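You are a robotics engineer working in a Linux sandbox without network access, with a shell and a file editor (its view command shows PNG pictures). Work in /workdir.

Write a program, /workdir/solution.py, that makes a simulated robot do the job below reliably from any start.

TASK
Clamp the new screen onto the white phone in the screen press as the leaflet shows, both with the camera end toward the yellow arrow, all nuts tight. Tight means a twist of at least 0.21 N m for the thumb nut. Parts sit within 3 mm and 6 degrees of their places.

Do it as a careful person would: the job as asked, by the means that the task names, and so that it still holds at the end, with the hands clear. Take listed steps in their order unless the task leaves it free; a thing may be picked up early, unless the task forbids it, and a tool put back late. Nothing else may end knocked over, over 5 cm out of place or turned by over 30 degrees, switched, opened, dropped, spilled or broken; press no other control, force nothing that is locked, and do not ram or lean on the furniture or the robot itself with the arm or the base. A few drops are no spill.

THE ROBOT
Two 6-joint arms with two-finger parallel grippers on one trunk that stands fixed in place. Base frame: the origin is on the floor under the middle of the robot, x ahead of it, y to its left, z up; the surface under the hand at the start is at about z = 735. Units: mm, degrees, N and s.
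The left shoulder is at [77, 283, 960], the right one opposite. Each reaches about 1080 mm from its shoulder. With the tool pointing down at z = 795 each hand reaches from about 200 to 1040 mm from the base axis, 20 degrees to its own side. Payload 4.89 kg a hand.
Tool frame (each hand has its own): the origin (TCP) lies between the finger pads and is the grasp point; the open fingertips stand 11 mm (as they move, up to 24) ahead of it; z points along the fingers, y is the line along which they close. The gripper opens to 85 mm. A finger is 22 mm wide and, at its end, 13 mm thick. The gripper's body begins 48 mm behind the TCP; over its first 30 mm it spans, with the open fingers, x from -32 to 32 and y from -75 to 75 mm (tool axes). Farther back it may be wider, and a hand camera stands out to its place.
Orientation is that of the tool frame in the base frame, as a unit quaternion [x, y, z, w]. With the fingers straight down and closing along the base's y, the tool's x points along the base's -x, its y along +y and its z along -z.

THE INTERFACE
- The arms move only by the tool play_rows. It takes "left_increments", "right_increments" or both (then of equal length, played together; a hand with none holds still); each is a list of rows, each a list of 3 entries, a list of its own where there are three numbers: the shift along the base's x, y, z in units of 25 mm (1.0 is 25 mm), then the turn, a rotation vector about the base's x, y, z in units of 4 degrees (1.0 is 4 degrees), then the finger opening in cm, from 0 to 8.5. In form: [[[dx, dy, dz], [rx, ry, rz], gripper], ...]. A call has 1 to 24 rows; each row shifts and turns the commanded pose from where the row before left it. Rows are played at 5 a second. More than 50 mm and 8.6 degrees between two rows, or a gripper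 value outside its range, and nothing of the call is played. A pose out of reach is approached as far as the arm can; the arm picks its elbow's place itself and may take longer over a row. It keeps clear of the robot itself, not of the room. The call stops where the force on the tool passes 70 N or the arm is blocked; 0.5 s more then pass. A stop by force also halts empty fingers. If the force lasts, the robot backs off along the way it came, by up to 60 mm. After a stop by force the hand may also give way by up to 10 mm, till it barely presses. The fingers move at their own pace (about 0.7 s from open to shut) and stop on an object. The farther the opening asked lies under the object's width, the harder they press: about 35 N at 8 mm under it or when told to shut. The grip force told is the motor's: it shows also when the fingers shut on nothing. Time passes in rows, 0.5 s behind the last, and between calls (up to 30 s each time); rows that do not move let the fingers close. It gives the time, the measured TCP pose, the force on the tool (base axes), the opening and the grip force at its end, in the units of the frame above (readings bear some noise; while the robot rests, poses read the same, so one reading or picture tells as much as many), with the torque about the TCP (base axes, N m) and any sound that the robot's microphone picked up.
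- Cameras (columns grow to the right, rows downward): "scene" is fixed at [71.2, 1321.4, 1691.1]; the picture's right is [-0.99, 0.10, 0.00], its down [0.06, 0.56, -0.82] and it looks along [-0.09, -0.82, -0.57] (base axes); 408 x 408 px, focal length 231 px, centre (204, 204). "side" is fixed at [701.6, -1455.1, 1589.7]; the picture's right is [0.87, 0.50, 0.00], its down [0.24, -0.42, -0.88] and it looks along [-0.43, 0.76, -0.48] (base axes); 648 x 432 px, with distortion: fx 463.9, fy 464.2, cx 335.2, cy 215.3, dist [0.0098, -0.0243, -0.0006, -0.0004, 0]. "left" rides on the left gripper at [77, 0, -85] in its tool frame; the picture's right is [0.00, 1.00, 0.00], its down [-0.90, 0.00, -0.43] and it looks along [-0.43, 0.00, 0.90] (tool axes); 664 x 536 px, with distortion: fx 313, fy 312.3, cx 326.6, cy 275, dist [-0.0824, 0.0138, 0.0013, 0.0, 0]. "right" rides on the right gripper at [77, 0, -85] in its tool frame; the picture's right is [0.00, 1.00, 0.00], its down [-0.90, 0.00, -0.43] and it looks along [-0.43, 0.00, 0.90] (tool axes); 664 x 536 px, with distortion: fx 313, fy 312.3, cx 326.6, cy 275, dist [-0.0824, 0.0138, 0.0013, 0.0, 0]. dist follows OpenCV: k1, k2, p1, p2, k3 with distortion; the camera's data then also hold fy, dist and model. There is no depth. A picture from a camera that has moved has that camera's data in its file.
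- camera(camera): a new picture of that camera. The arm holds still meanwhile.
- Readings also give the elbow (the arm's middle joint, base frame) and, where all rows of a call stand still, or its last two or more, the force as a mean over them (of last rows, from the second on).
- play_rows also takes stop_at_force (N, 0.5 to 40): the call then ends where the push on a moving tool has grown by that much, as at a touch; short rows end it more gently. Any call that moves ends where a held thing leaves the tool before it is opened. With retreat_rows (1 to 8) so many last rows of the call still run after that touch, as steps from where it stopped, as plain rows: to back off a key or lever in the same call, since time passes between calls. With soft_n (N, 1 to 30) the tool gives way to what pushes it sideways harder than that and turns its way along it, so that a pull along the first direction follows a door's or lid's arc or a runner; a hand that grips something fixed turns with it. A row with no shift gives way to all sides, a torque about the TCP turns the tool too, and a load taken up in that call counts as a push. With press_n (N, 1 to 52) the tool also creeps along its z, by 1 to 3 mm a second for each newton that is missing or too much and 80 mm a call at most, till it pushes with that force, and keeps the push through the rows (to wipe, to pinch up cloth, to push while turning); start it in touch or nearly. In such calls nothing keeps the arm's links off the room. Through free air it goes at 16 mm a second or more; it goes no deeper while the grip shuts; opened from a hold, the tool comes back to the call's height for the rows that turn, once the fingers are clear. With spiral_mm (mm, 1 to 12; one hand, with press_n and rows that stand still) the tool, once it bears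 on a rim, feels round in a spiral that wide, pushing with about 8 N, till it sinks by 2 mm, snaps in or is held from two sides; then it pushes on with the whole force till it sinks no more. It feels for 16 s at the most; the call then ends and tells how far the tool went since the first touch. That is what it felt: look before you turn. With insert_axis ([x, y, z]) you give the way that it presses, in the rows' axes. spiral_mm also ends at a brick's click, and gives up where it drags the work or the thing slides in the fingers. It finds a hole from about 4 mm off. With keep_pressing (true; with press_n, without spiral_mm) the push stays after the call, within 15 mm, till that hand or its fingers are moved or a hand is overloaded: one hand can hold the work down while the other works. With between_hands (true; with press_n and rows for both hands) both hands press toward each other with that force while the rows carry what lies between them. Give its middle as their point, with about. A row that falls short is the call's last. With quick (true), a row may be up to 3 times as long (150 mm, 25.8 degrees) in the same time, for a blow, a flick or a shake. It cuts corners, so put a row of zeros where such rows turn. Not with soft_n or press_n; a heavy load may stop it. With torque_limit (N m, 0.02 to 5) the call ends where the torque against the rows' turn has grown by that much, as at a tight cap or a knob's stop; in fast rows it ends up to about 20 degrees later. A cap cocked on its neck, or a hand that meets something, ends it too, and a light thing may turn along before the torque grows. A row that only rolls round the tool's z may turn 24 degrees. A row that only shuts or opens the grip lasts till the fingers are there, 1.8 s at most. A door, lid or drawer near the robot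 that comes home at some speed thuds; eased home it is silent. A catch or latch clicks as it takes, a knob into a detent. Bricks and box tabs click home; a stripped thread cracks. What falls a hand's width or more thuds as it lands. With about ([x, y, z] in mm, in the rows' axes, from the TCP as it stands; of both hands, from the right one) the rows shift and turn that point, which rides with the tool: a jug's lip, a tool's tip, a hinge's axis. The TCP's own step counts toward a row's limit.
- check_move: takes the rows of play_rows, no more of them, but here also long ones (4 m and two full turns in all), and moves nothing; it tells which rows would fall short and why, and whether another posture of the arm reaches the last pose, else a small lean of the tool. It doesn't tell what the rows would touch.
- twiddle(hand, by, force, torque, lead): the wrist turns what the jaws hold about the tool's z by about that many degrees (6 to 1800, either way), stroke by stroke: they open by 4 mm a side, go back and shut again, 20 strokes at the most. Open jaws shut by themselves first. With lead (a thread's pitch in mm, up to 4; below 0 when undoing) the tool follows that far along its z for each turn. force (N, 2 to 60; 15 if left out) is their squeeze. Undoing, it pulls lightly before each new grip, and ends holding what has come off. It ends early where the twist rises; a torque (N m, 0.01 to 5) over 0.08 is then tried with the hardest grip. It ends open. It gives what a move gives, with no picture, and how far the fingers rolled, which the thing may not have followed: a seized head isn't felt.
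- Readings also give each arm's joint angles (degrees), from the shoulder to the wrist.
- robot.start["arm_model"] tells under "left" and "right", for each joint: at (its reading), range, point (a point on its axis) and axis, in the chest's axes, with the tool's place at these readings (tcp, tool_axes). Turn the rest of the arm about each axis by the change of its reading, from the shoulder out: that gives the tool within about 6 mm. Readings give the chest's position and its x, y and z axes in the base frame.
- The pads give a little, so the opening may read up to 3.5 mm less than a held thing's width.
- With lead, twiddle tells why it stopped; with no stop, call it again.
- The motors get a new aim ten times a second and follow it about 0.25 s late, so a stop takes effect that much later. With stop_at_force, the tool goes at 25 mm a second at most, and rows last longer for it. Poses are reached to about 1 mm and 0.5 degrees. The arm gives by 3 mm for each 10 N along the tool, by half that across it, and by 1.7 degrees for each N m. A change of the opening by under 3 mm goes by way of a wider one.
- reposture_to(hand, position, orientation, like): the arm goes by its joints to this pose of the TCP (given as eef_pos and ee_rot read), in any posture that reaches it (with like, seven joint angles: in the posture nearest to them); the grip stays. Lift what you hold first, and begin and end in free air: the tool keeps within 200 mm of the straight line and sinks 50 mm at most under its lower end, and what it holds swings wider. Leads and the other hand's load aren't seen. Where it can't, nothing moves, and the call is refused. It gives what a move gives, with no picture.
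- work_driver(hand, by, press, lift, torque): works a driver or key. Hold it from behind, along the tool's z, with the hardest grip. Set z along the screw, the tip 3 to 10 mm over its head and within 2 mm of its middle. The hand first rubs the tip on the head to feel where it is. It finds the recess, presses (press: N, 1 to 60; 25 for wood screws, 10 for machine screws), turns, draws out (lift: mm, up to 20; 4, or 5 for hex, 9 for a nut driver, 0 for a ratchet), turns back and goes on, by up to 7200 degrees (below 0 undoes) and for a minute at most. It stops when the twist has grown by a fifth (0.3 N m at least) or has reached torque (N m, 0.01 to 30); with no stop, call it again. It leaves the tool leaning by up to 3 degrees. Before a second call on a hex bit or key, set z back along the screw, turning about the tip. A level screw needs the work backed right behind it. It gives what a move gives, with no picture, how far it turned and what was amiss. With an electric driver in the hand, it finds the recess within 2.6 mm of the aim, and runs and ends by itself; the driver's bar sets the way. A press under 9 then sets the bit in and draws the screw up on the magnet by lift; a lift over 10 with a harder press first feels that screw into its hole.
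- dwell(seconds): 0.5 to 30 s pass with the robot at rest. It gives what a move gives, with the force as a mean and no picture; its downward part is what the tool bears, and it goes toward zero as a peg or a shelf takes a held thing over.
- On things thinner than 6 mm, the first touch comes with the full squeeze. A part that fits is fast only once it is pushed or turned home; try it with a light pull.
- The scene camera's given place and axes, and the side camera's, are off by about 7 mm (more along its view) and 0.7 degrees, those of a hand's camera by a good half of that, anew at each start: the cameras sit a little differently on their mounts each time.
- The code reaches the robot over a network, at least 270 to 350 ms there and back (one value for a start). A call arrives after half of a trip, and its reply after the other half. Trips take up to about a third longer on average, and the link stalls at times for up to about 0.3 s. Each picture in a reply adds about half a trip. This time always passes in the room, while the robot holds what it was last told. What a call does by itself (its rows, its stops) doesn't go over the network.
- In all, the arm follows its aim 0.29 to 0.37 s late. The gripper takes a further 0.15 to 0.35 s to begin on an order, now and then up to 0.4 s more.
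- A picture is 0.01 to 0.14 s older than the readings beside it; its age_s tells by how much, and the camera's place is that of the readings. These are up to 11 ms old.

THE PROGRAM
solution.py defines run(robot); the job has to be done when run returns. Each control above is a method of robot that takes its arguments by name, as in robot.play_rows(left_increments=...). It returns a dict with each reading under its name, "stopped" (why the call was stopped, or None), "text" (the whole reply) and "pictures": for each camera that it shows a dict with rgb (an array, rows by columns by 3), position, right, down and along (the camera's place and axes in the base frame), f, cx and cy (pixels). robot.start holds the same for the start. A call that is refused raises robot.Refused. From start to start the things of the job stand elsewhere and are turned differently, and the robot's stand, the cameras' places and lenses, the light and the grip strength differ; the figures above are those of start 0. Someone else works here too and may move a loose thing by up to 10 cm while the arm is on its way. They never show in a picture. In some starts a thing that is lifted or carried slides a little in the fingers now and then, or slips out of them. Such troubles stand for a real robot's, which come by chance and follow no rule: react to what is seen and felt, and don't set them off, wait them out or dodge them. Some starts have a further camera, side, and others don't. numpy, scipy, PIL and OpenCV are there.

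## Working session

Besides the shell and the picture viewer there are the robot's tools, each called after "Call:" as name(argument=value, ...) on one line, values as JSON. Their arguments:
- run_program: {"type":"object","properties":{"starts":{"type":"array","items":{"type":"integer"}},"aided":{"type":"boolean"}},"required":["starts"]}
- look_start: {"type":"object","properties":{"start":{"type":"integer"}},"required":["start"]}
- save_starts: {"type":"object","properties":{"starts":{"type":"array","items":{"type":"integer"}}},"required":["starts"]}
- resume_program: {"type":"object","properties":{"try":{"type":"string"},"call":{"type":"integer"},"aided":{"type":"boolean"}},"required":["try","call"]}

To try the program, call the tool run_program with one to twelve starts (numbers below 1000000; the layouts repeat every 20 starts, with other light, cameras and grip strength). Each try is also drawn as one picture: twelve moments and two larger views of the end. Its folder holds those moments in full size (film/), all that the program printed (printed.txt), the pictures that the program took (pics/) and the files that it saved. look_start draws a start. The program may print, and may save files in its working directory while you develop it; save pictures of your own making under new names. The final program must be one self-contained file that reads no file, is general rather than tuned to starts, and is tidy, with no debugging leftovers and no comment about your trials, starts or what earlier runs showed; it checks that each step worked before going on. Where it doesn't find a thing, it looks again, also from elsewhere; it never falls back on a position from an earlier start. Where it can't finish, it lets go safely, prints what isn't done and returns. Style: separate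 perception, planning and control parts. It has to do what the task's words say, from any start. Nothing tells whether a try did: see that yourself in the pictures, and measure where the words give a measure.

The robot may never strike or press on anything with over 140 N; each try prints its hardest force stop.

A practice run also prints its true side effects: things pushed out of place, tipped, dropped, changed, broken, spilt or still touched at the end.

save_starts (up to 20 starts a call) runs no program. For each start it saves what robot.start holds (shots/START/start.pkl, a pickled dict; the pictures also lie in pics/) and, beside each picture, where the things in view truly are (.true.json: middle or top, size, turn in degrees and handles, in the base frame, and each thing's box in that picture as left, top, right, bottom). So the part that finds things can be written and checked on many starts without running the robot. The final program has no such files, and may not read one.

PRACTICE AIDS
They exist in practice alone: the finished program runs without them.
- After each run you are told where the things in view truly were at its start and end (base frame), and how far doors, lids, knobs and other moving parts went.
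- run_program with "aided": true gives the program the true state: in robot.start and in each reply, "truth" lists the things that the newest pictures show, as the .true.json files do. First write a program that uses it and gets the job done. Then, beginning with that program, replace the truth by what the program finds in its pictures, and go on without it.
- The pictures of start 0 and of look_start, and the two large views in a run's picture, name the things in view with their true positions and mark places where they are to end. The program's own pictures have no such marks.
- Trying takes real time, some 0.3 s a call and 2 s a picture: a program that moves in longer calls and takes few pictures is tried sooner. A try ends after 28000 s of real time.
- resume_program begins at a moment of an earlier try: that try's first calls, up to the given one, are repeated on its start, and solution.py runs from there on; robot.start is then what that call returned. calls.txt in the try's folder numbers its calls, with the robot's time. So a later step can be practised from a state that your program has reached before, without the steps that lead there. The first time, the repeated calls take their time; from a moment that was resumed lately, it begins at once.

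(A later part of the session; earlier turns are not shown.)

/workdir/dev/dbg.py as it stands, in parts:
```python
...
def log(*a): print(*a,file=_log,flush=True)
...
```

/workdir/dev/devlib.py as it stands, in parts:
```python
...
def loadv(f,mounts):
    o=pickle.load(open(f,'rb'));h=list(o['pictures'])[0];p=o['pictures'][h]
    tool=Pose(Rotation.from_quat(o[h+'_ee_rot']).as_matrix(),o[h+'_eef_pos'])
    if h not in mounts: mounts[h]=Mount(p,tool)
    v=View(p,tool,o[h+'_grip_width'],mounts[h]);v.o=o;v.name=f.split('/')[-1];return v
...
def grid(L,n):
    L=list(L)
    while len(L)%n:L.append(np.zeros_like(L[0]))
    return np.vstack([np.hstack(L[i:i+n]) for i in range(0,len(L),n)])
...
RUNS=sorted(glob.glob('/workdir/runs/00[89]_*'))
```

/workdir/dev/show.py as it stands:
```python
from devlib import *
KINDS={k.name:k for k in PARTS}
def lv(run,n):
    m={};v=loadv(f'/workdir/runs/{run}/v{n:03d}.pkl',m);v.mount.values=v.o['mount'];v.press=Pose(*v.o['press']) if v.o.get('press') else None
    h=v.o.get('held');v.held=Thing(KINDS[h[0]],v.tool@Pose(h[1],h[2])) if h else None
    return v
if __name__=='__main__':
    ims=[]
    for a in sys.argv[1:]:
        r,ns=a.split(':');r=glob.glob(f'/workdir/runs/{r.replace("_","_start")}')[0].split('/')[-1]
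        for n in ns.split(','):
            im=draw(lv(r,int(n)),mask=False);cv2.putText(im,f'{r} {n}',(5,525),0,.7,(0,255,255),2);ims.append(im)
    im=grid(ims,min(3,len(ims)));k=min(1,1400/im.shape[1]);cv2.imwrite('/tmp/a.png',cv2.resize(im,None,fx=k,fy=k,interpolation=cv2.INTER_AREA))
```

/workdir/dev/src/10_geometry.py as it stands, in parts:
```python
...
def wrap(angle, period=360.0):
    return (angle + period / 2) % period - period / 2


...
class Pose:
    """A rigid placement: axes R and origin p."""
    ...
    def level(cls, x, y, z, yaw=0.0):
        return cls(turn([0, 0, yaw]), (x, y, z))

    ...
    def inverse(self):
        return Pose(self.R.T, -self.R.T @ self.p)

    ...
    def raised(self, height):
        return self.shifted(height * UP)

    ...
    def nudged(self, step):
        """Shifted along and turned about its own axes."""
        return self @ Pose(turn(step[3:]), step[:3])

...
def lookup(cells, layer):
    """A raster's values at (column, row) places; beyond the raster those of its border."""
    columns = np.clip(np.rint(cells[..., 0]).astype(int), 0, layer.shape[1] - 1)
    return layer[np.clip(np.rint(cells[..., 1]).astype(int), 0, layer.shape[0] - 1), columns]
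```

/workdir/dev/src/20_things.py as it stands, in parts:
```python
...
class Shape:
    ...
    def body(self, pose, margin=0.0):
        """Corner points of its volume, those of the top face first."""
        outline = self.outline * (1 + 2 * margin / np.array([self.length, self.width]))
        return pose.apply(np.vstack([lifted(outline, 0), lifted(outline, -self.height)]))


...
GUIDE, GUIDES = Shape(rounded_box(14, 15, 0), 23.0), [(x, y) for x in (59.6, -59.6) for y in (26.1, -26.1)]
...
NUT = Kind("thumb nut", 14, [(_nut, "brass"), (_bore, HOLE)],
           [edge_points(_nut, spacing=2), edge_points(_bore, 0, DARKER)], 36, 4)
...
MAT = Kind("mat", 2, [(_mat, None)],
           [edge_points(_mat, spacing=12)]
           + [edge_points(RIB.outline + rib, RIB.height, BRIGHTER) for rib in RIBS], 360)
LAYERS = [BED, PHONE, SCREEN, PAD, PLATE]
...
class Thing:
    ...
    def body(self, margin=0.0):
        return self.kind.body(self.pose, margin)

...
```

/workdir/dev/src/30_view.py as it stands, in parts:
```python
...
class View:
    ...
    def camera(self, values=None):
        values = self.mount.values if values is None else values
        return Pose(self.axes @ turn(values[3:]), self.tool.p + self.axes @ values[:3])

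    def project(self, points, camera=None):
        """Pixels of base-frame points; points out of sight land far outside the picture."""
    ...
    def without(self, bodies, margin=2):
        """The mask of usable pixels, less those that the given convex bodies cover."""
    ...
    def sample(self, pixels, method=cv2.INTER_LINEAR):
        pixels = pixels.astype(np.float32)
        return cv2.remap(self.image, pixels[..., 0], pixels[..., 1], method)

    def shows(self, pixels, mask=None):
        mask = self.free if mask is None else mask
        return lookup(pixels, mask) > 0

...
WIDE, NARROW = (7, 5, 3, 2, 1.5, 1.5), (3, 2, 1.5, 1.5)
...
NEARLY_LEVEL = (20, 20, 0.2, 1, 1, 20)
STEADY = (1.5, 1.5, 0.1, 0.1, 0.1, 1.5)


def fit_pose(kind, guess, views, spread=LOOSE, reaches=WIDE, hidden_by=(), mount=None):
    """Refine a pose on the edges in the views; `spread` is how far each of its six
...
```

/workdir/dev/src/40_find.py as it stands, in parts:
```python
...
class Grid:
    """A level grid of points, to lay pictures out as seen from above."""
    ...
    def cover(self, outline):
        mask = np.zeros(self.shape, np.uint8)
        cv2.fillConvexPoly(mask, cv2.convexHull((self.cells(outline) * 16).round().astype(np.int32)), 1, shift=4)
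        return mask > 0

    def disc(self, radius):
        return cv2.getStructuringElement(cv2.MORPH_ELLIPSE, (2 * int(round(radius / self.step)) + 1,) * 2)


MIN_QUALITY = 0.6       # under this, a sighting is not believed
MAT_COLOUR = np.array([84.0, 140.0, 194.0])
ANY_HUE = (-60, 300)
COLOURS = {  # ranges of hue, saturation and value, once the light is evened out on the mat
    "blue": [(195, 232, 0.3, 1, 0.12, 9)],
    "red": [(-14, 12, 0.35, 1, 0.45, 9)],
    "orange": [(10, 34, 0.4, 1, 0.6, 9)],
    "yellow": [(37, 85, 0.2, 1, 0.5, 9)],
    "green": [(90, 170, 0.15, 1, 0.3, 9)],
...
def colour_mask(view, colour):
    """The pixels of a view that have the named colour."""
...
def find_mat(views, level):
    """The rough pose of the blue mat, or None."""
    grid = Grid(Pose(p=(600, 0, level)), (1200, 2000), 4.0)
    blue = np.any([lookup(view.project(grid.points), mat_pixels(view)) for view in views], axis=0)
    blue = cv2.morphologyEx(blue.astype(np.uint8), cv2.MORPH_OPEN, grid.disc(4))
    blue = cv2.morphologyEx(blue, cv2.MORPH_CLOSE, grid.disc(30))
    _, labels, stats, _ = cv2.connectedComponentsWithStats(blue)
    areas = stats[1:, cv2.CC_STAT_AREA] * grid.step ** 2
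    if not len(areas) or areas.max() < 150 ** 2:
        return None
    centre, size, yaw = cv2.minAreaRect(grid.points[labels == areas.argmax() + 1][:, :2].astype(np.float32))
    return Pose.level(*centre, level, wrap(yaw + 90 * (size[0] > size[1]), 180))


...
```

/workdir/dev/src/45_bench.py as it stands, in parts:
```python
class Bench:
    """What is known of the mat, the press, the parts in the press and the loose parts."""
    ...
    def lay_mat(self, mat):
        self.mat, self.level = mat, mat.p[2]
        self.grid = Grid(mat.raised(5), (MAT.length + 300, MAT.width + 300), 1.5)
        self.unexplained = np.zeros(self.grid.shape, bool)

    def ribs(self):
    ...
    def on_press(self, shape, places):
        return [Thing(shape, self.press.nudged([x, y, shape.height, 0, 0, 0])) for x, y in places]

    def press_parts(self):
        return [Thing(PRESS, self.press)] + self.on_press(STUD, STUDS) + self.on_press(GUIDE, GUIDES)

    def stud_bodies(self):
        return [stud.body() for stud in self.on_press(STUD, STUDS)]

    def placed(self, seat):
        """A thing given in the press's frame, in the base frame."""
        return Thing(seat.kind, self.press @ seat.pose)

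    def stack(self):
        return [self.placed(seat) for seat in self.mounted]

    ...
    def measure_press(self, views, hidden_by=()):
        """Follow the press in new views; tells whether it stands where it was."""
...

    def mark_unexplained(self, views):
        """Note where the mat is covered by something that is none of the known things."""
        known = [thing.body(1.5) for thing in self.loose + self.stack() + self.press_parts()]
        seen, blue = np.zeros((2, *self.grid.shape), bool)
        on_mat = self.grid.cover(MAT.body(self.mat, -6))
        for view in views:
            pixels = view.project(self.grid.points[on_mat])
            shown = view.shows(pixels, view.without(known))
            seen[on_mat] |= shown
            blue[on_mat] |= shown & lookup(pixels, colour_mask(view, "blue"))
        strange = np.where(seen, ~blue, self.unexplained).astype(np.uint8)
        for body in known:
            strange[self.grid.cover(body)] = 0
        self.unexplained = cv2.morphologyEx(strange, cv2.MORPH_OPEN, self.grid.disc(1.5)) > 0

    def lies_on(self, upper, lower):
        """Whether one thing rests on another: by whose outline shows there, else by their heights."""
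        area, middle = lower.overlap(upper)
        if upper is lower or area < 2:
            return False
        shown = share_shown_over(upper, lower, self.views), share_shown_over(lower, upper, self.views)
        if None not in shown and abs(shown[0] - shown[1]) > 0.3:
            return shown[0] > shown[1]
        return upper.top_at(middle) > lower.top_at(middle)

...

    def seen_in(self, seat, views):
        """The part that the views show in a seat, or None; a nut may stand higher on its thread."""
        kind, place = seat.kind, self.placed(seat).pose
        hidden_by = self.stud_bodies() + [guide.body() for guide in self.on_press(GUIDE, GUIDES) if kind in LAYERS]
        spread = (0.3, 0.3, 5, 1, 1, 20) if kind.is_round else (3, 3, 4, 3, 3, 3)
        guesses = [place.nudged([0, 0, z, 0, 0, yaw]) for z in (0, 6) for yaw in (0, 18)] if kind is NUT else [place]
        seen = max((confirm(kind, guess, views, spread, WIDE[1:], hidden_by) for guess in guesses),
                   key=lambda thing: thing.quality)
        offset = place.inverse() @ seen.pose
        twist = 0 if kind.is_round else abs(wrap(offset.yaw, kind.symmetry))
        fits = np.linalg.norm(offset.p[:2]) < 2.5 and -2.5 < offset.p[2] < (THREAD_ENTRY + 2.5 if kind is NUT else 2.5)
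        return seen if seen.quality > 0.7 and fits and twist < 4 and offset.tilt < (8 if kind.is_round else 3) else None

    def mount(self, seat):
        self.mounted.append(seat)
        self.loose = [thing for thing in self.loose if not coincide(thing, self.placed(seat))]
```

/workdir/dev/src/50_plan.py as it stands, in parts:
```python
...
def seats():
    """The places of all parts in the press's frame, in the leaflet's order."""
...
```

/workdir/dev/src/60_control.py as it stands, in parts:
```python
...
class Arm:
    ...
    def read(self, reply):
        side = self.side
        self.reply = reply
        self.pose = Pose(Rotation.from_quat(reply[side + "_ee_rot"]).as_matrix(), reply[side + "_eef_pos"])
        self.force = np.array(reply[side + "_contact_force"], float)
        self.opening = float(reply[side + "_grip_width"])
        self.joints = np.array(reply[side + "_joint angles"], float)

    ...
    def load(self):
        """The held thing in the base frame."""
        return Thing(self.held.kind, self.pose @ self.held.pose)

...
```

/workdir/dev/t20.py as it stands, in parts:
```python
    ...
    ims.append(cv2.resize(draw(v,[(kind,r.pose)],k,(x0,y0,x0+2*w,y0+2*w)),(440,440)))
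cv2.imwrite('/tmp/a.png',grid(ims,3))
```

```bash
cd /workdir/dev && cat > t21.py <<'E'
from devlib import *
ims=[]
COLOURS['wood']=[(12,45,0.2,0.8,0.2,9)]
for d in [RUNS[i] for i in range(0,len(RUNS),2)]+sorted(glob.glob('/workdir/runs/010_start6[24]'))+['/workdir/runs/010_start78']:
    m={};V=[loadv(f,m) for f in sorted(glob.glob(d+'/v00[1-7].pkl'))]
    mat=find_mat(V[:4],737);mat=Pose.level(*mat.p,wrap(mat.yaw,180))
    g=Grid(mat.raised(-2),(MAT.length+300,MAT.width+300),2.0)
    bare=np.zeros(g.shape,bool);img=np.zeros((*g.shape,3));W=np.zeros(g.shape)
    for v in V:
        px=v.project(g.points);sh=v.shows(px)
        bare|=sh&(lookup(px,colour_mask(v,'wood'))|lookup(px,colour_mask(v,'blue')))
        ray=v.camera().p-g.points;w=sh*(ray[...,2]/np.linalg.norm(ray,axis=-1))**12
        img+=w[...,None]*v.sample(px);W+=w
    img=(img/(W[...,None]+1e-12)).clip(0,255).astype(np.uint8)[...,::-1].copy()
    cl=cv2.morphologyEx((~bare).astype(np.uint8),cv2.MORPH_OPEN,g.disc(6))
    cs,_=cv2.findContours(cl,cv2.RETR_LIST,cv2.CHAIN_APPROX_NONE);cv2.drawContours(img,cs,-1,(255,0,255),1)
    cv2.putText(img,d[-2:],(5,20),0,.7,(0,255,255),2);ims.append(img)
cv2.imwrite('/tmp/a.png',grid(ims,4))
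E
python t21.py
```

```text
(no output)
```

View /tmp/a.png

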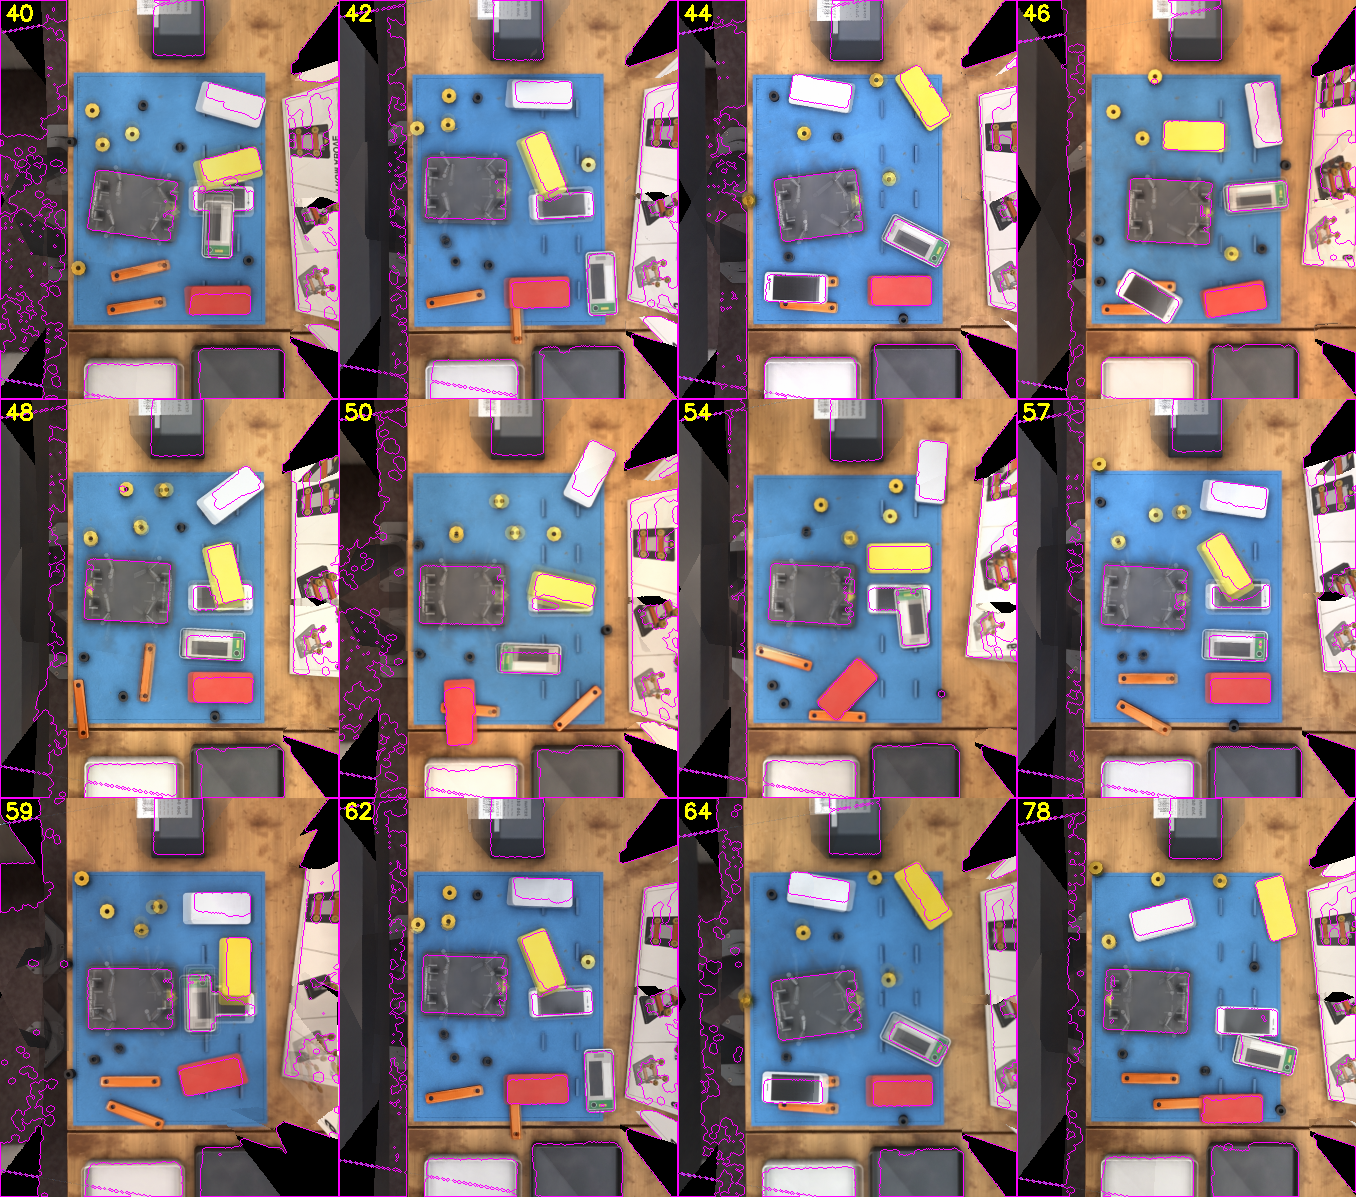

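```bash
cd /workdir/dev && grep -h -A12 '"leaflet"' ../shots/*/pics/*.true.json | head -0; python - <<'E'
import json,glob
for n in (0,2,19):
    for f in glob.glob(f'/workdir/shots/{n}/pics/*.true.json'):
        for t in json.load(open(f))['things']:
            if 'leaf' in t['name']: print(n,t);break
E
cp -r src src_v10
python - <<'E'
import re
def sub(f,a,b):
    s=open(f).read();assert s.count(a)==1,(f,a,s.count(a));open(f,'w').write(s.replace(a,b))
sub('src/40_find.py','''    "red": [(-14''','''    "wood": [(12, 45, 0.25, 0.8, 0.25, 9)],
    "red": [(-14''')
f='src/45_bench.py'
sub(f,'''        self.unexplained = np.zeros(self.grid.shape, bool)
''','''        self.unexplained = np.zeros(self.grid.shape, bool)          # on the mat
        self.clutter = ~self.grid.cover(MAT.body(mat, 15))          # around it, where no bare table was seen
''')
s=open(f).read()
a=s.index('    def mark_unexplained');b=s.index('    def lies_on')
s=s[:a]+'''    def mark_unexplained(self, views):
        """Note where the mat and the table are covered by something that is none of the known things."""
        grid, known = self.grid, [thing.body(1.5) for thing in self.loose + self.stack() + self.press_parts()]
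        seen, blue, wood = np.zeros((3, *grid.shape), bool)
        for view in views:
            pixels = view.project(grid.points)
            shown = view.shows(pixels, view.without(known))
            seen |= shown
            blue |= shown & lookup(pixels, colour_mask(view, "blue"))
            wood |= shown & lookup(pixels, colour_mask(view, "wood"))
        vacant = ~np.any([grid.cover(body) for body in known], axis=0)
        strange = np.where(seen, ~blue, self.unexplained) & grid.cover(MAT.body(self.mat, -6))
        self.unexplained = grid.without_specks(strange & vacant, 1.5)
        self.clutter = grid.without_specks(self.clutter & ~wood & vacant, 8)

'''+s[b:]
a=s.index('    def seen_in');b=s.index('    def mount')
s=s[:a]+'''    def seen_in(self, seat, views):
        """The part that the views show in a seat, or None; a nut may stand anywhere on its stud."""
        kind, place = seat.kind, self.placed(seat).pose
        hidden_by = self.stud_bodies() + [guide.body() for guide in self.on_press(GUIDE, GUIDES) if kind in LAYERS]
        if kind is NUT:
            guesses = [place.nudged([0, 0, z, 0, 0, yaw]) for z in (0, 6, 12) for yaw in (0, 18)]
            spread, highest = ON_THREAD, 16.0
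        else:
            guesses, spread, highest = [place], SEATED, 3.0
        seen = max((confirm(kind, guess, views, spread, WIDE[1:], hidden_by) for guess in guesses),
                   key=lambda thing: thing.quality)
        offset = place.inverse() @ seen.pose
        in_line = kind.is_round or (abs(wrap(offset.yaw, kind.symmetry)) < 4 and offset.tilt < 4)
        in_place = np.linalg.norm(offset.p[:2]) < 2.5 and -4 < offset.p[2] < highest
        return seen if seen.quality > 0.5 and in_line and in_place else None

'''+s[b:]
open(f,'w').write(s)
sub('src/30_view.py','''STEADY = (1.5, 1.5, 0.1, 0.1, 0.1, 1.5)
''','''STEADY = (1.5, 1.5, 0.1, 0.1, 0.1, 1.5)
SEATED = (1, 1, 0.5, 0.3, 0.3, 2)
ON_THREAD = (0.3, 0.3, 5, 1, 1, 20)
''')
sub('src/40_find.py','''radius / self.step)) + 1,) * 2)
''','''radius / self.step)) + 1,) * 2)

    def without_specks(self, mask, radius):
        return cv2.morphologyEx(mask.astype(np.uint8), cv2.MORPH_OPEN, self.disc(radius)) > 0
''')
sub('src/40_find.py','''    blue = cv2.morphologyEx(blue.astype(np.uint8), cv2.MORPH_OPEN, grid.disc(4))
    blue = cv2.morphologyEx(blue, cv2.MORPH_CLOSE, grid.disc(30))
''','''    blue = cv2.morphologyEx(grid.without_specks(blue, 4).astype(np.uint8), cv2.MORPH_CLOSE, grid.disc(30))
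''')
E
cat > t22.py <<'E'
from show import *
import re
S=seats()
for run in ['010_start62','010_start64','010_start78']:
    L=open(f'/workdir/runs/{run}/log.txt').read().split('\n');i=-1;prev=False
    for l in L:
        if l.startswith('== fit_part'): i+=1;done=False
        m=re.match(r'  seat pic(\d+)',l) or re.match(r'!! SETBACK #\d+ pic(\d+).*not seen in its place',l)
        sv=re.match(r'  survey \w+ pic(\d+)',l)
        if m: done=True
        if not(m or sv) or i<0 or i>14: continue
        n=int((m or sv).group(1));V=[lv(run,k) for k in range(n-6*bool(sv),n+1)]
        b=Bench(Pose.level(400,0,737));b.press=V[-1].press;b.mounted=S[:i]
        b.measure_press(V,[b.placed(S[i]).body(.5)])
        out=[]
        for j in (i,i+1):
            if j>14: continue
            q=[];_c=confirm
            def confirm(*a,**k):
                r=_c(*a,**k);q.append(r);return r
            r=b.seen_in(S[j],V);confirm=_c
            t=max(q,key=lambda t:t.quality);o=b.placed(S[j]).pose.inverse()@t.pose
            out.append(f"{S[j].kind.name[:7]:7} {'YES' if r else 'no '} q{t.quality:.2f} z{o.p[2]:5.1f} d{np.linalg.norm(o.p[:2]):.1f} t{o.tilt:.1f}")
        print(run[-2:],n,'S' if sv else ' ','exp',int(done),' | '.join(out))
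E
python t22.py
```

```text
Traceback (most recent call last):
  File "/workdir/dev/t22.py", line 22, in <module>
    t=max(q,key=lambda t:t.quality);o=b.placed(S[j]).pose.inverse()@t.pose
ValueError: max() iterable argument is empty
```

```bash
cd /workdir/dev && sed -i 's/^import re/import re,devlib/; s/r=b.seen_in(S\[j\],V);confirm=_c/devlib.confirm=confirm;r=b.seen_in(S[j],V);devlib.confirm=confirm=_c/' t22.py && python t22.py
```

```text
62 11   exp 1 red bed YES q1.00 z -0.4 d0.2 t0.1 | phone   no  q0.00 z -0.0 d1.0 t0.0
62 18 S exp 1 red bed YES q1.00 z -0.3 d0.3 t0.1 | phone   no  q0.00 z -5.8 d0.3 t0.1
62 27 S exp 0 phone   no  q0.00 z -5.6 d0.3 t0.2 | screen  no  q0.03 z -0.4 d2.1 t0.2
62 32   exp 1 phone   YES q0.94 z  0.0 d0.4 t0.1 | screen  no  q0.31 z -1.0 d0.4 t0.1
62 38   exp 1 screen  YES q1.00 z  0.2 d0.1 t0.1 | yellow  no  q0.00 z -0.9 d0.5 t0.2
62 42   exp 1 yellow  YES q1.00 z -0.2 d0.3 t0.0 | pressur no  q0.00 z -0.1 d1.6 t0.0
62 50 S exp 0 pressur no  q0.00 z -9.3 d0.5 t0.3 | cross b no  q0.00 z -0.1 d1.4 t0.0
62 58 S exp 0 pressur no  q0.00 z -9.4 d0.5 t0.2 | cross b no  q0.00 z  0.0 d1.4 t0.0
62 62   exp 1 pressur YES q1.00 z -0.7 d0.5 t0.1 | cross b no  q0.00 z -0.1 d0.3 t0.0
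62 65   exp 1 cross b YES q1.00 z -0.2 d0.5 t0.1 | cross b no  q0.00 z -0.0 d0.1 t0.0
62 68   exp 1 cross b YES q1.00 z -0.2 d1.0 t0.1 | buffer  no  q0.17 z -0.0 d0.5 t0.0
62 71   exp 1 buffer  YES q0.89 z -0.1 d0.8 t0.0 | buffer  no  q0.00 z -0.0 d0.5 t0.0
62 74   exp 1 buffer  YES q0.95 z -0.0 d0.4 t0.0 | buffer  no  q0.23 z -0.1 d0.9 t0.0
62 77   exp 1 buffer  YES q0.81 z -0.1 d0.5 t0.0 | buffer  no  q0.00 z -0.1 d0.6 t0.0
62 80   exp 1 buffer  YES q0.90 z -0.2 d0.8 t0.0 | thumb n no  q0.00 z  0.4 d0.0 t0.0
62 83   exp 1 thumb n YES q1.00 z -3.2 d0.1 t0.2 | thumb n no  q0.00 z  2.1 d0.0 t0.0
62 90 S exp 1 thumb n YES q0.95 z -2.3 d0.2 t0.2 | thumb n no  q0.07 z  4.5 d0.2 t0.2
62 93   exp 1 thumb n YES q1.00 z -2.3 d0.1 t0.1 | thumb n no  q0.00 z  1.1 d0.0 t0.0
62 96   exp 1 thumb n YES q0.54 z 10.8 d0.2 t0.1 | thumb n no  q0.00 z  1.6 d0.0 t0.1
62 103 S exp 1 thumb n YES q0.78 z  8.4 d1.3 t0.4 | thumb n no  q0.03 z  8.6 d0.1 t0.1
62 106   exp 1 thumb n YES q0.83 z  3.5 d0.2 t0.2
62 107   exp 1 thumb n YES q1.00 z  3.9 d0.3 t0.3
62 114 S exp 1 thumb n YES q0.98 z  3.2 d0.1 t0.8
62 115   exp 1 thumb n YES q1.00 z  4.0 d0.3 t0.4
62 122 S exp 1 thumb n YES q0.97 z  3.1 d0.2 t0.1
62 123   exp 1 thumb n YES q1.00 z  3.9 d0.3 t0.4
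62 130 S exp 1 thumb n YES q0.95 z  3.4 d0.1 t0.7
62 131   exp 1 thumb n YES q1.00 z  3.7 d0.4 t0.3
62 138 S exp 1 thumb n YES q0.95 z  3.3 d0.1 t0.4
62 139   exp 1 thumb n YES q1.00 z  3.5 d0.3 t0.4
62 146 S exp 1 thumb n YES q0.94 z  3.3 d0.2 t0.3
62 147   exp 1 thumb n YES q1.00 z  3.8 d0.3 t0.4
62 154 S exp 1 thumb n YES q0.97 z  3.3 d0.2 t0.7
62 155   exp 1 thumb n YES q1.00 z  3.8 d0.2 t0.4
64 11   exp 1 red bed YES q1.00 z -0.2 d0.3 t0.0 | phone   no  q0.00 z  0.1 d1.0 t0.1
64 15   exp 1 phone   YES q0.93 z  0.3 d0.4 t0.1 | screen  no  q0.35 z -0.8 d0.3 t0.1
64 23 S exp 0 screen  no  q0.28 z  0.3 d0.9 t0.9 | yellow  no  q0.02 z -6.0 d0.5 t0.2
64 27   exp 1 screen  YES q0.99 z  0.4 d0.3 t0.0 | yellow  no  q0.00 z -1.0 d0.7 t0.1
64 31   exp 1 yellow  YES q0.99 z  0.2 d0.6 t0.0 | pressur no  q0.00 z -0.1 d2.0 t0.0
64 39 S exp 0 pressur no  q0.00 z -9.5 d0.5 t0.1 | cross b no  q0.00 z  0.1 d1.0 t0.0
64 47 S exp 0 pressur no  q0.00 z -9.0 d0.3 t0.3 | cross b no  q0.00 z -0.0 d1.7 t0.0
64 55 S exp 0 pressur no  q0.00 z -9.2 d0.3 t0.1 | cross b no  q0.00 z -0.0 d1.3 t0.0
64 63 S exp 0 pressur no  q0.00 z -9.2 d0.4 t0.1 | cross b no  q0.00 z  0.0 d0.2 t0.0
64 67   exp 1 pressur YES q1.00 z -0.4 d0.3 t0.0 | cross b no  q0.00 z -0.0 d0.2 t0.0
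64 70   exp 1 cross b YES q0.98 z -0.3 d0.9 t0.1 | cross b no  q0.00 z  0.1 d0.4 t0.0
64 73   exp 1 cross b YES q1.00 z -0.3 d0.9 t0.1 | buffer  no  q0.25 z -0.1 d1.0 t0.0
64 76   exp 1 buffer  YES q0.80 z -0.1 d0.4 t0.0 | buffer  no  q0.00 z -0.0 d0.1 t0.0
64 79   exp 1 buffer  YES q0.71 z -0.1 d0.4 t0.0 | buffer  no  q0.11 z -0.2 d1.5 t0.0
64 86 S exp 1 buffer  YES q0.70 z -0.1 d0.6 t0.0 | buffer  no  q0.04 z -0.2 d2.5 t0.0
64 97 S exp 1 buffer  YES q0.70 z -0.0 d0.6 t0.0 | buffer  no  q0.04 z -0.2 d1.8 t0.0
64 109 S exp 1 buffer  YES q0.68 z -0.3 d0.7 t0.0 | buffer  no  q0.01 z -0.2 d1.2 t0.0
64 121 S exp 1 buffer  YES q0.70 z -0.3 d0.3 t0.0 | buffer  no  q0.04 z -0.1 d2.3 t0.0
64 133 S exp 1 buffer  YES q0.67 z -0.2 d0.7 t0.0 | buffer  no  q0.03 z -0.1 d1.7 t0.0
64 145 S exp 1 buffer  YES q0.69 z -0.1 d0.4 t0.0 | buffer  no  q0.02 z -0.1 d1.5 t0.0
78 11   exp 1 red bed YES q1.00 z -0.6 d0.4 t0.0 | phone   no  q0.00 z -0.0 d0.9 t0.0
78 15   exp 1 phone   YES q0.89 z  0.1 d0.2 t0.0 | screen  no  q0.34 z -0.8 d0.1 t0.1
78 19   exp 1 screen  YES q1.00 z  0.1 d0.4 t0.0 | yellow  no  q0.00 z -0.6 d0.8 t0.0
78 23   exp 1 yellow  YES q1.00 z -0.1 d0.2 t0.1 | pressur no  q0.00 z -0.1 d2.2 t0.0
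78 27   exp 1 pressur YES q1.00 z -0.8 d0.3 t0.1 | cross b no  q0.00 z  0.0 d0.1 t0.0
78 30   exp 1 cross b YES q0.99 z -0.3 d0.3 t0.1 | cross b no  q0.00 z -0.0 d0.3 t0.0
78 33   exp 1 cross b YES q0.97 z -0.3 d0.5 t0.1 | buffer  no  q0.42 z -0.0 d0.5 t0.0
78 36   exp 1 buffer  YES q0.89 z -0.1 d0.8 t0.0 | buffer  no  q0.09 z  0.0 d0.4 t0.0
78 39   exp 1 buffer  YES q0.85 z -0.1 d0.2 t0.0 | buffer  no  q0.00 z -0.0 d1.2 t0.0
78 42   exp 1 buffer  YES q0.95 z  0.0 d0.7 t0.0 | buffer  no  q0.00 z -0.1 d0.5 t0.0
78 46   exp 1 buffer  YES q0.85 z -0.2 d0.9 t0.0 | thumb n no  q0.00 z -1.3 d0.0 t0.0
78 49   exp 1 thumb n YES q1.00 z -2.8 d0.1 t0.1 | thumb n no  q0.00 z  1.0 d0.0 t0.0
78 56 S exp 1 thumb n YES q0.96 z -2.7 d0.2 t0.2 | thumb n no  q0.01 z  1.2 d0.0 t0.0
78 64 S exp 1 thumb n YES q0.97 z -2.6 d0.2 t0.3 | thumb n no  q0.04 z 12.3 d0.1 t0.2
78 72 S exp 1 thumb n YES q0.98 z -2.8 d0.2 t0.1 | thumb n no  q0.02 z  9.7 d0.0 t0.0
78 80 S exp 1 thumb n YES q0.96 z -2.6 d0.2 t0.1 | thumb n no  q0.01 z 10.9 d0.1 t0.1
```

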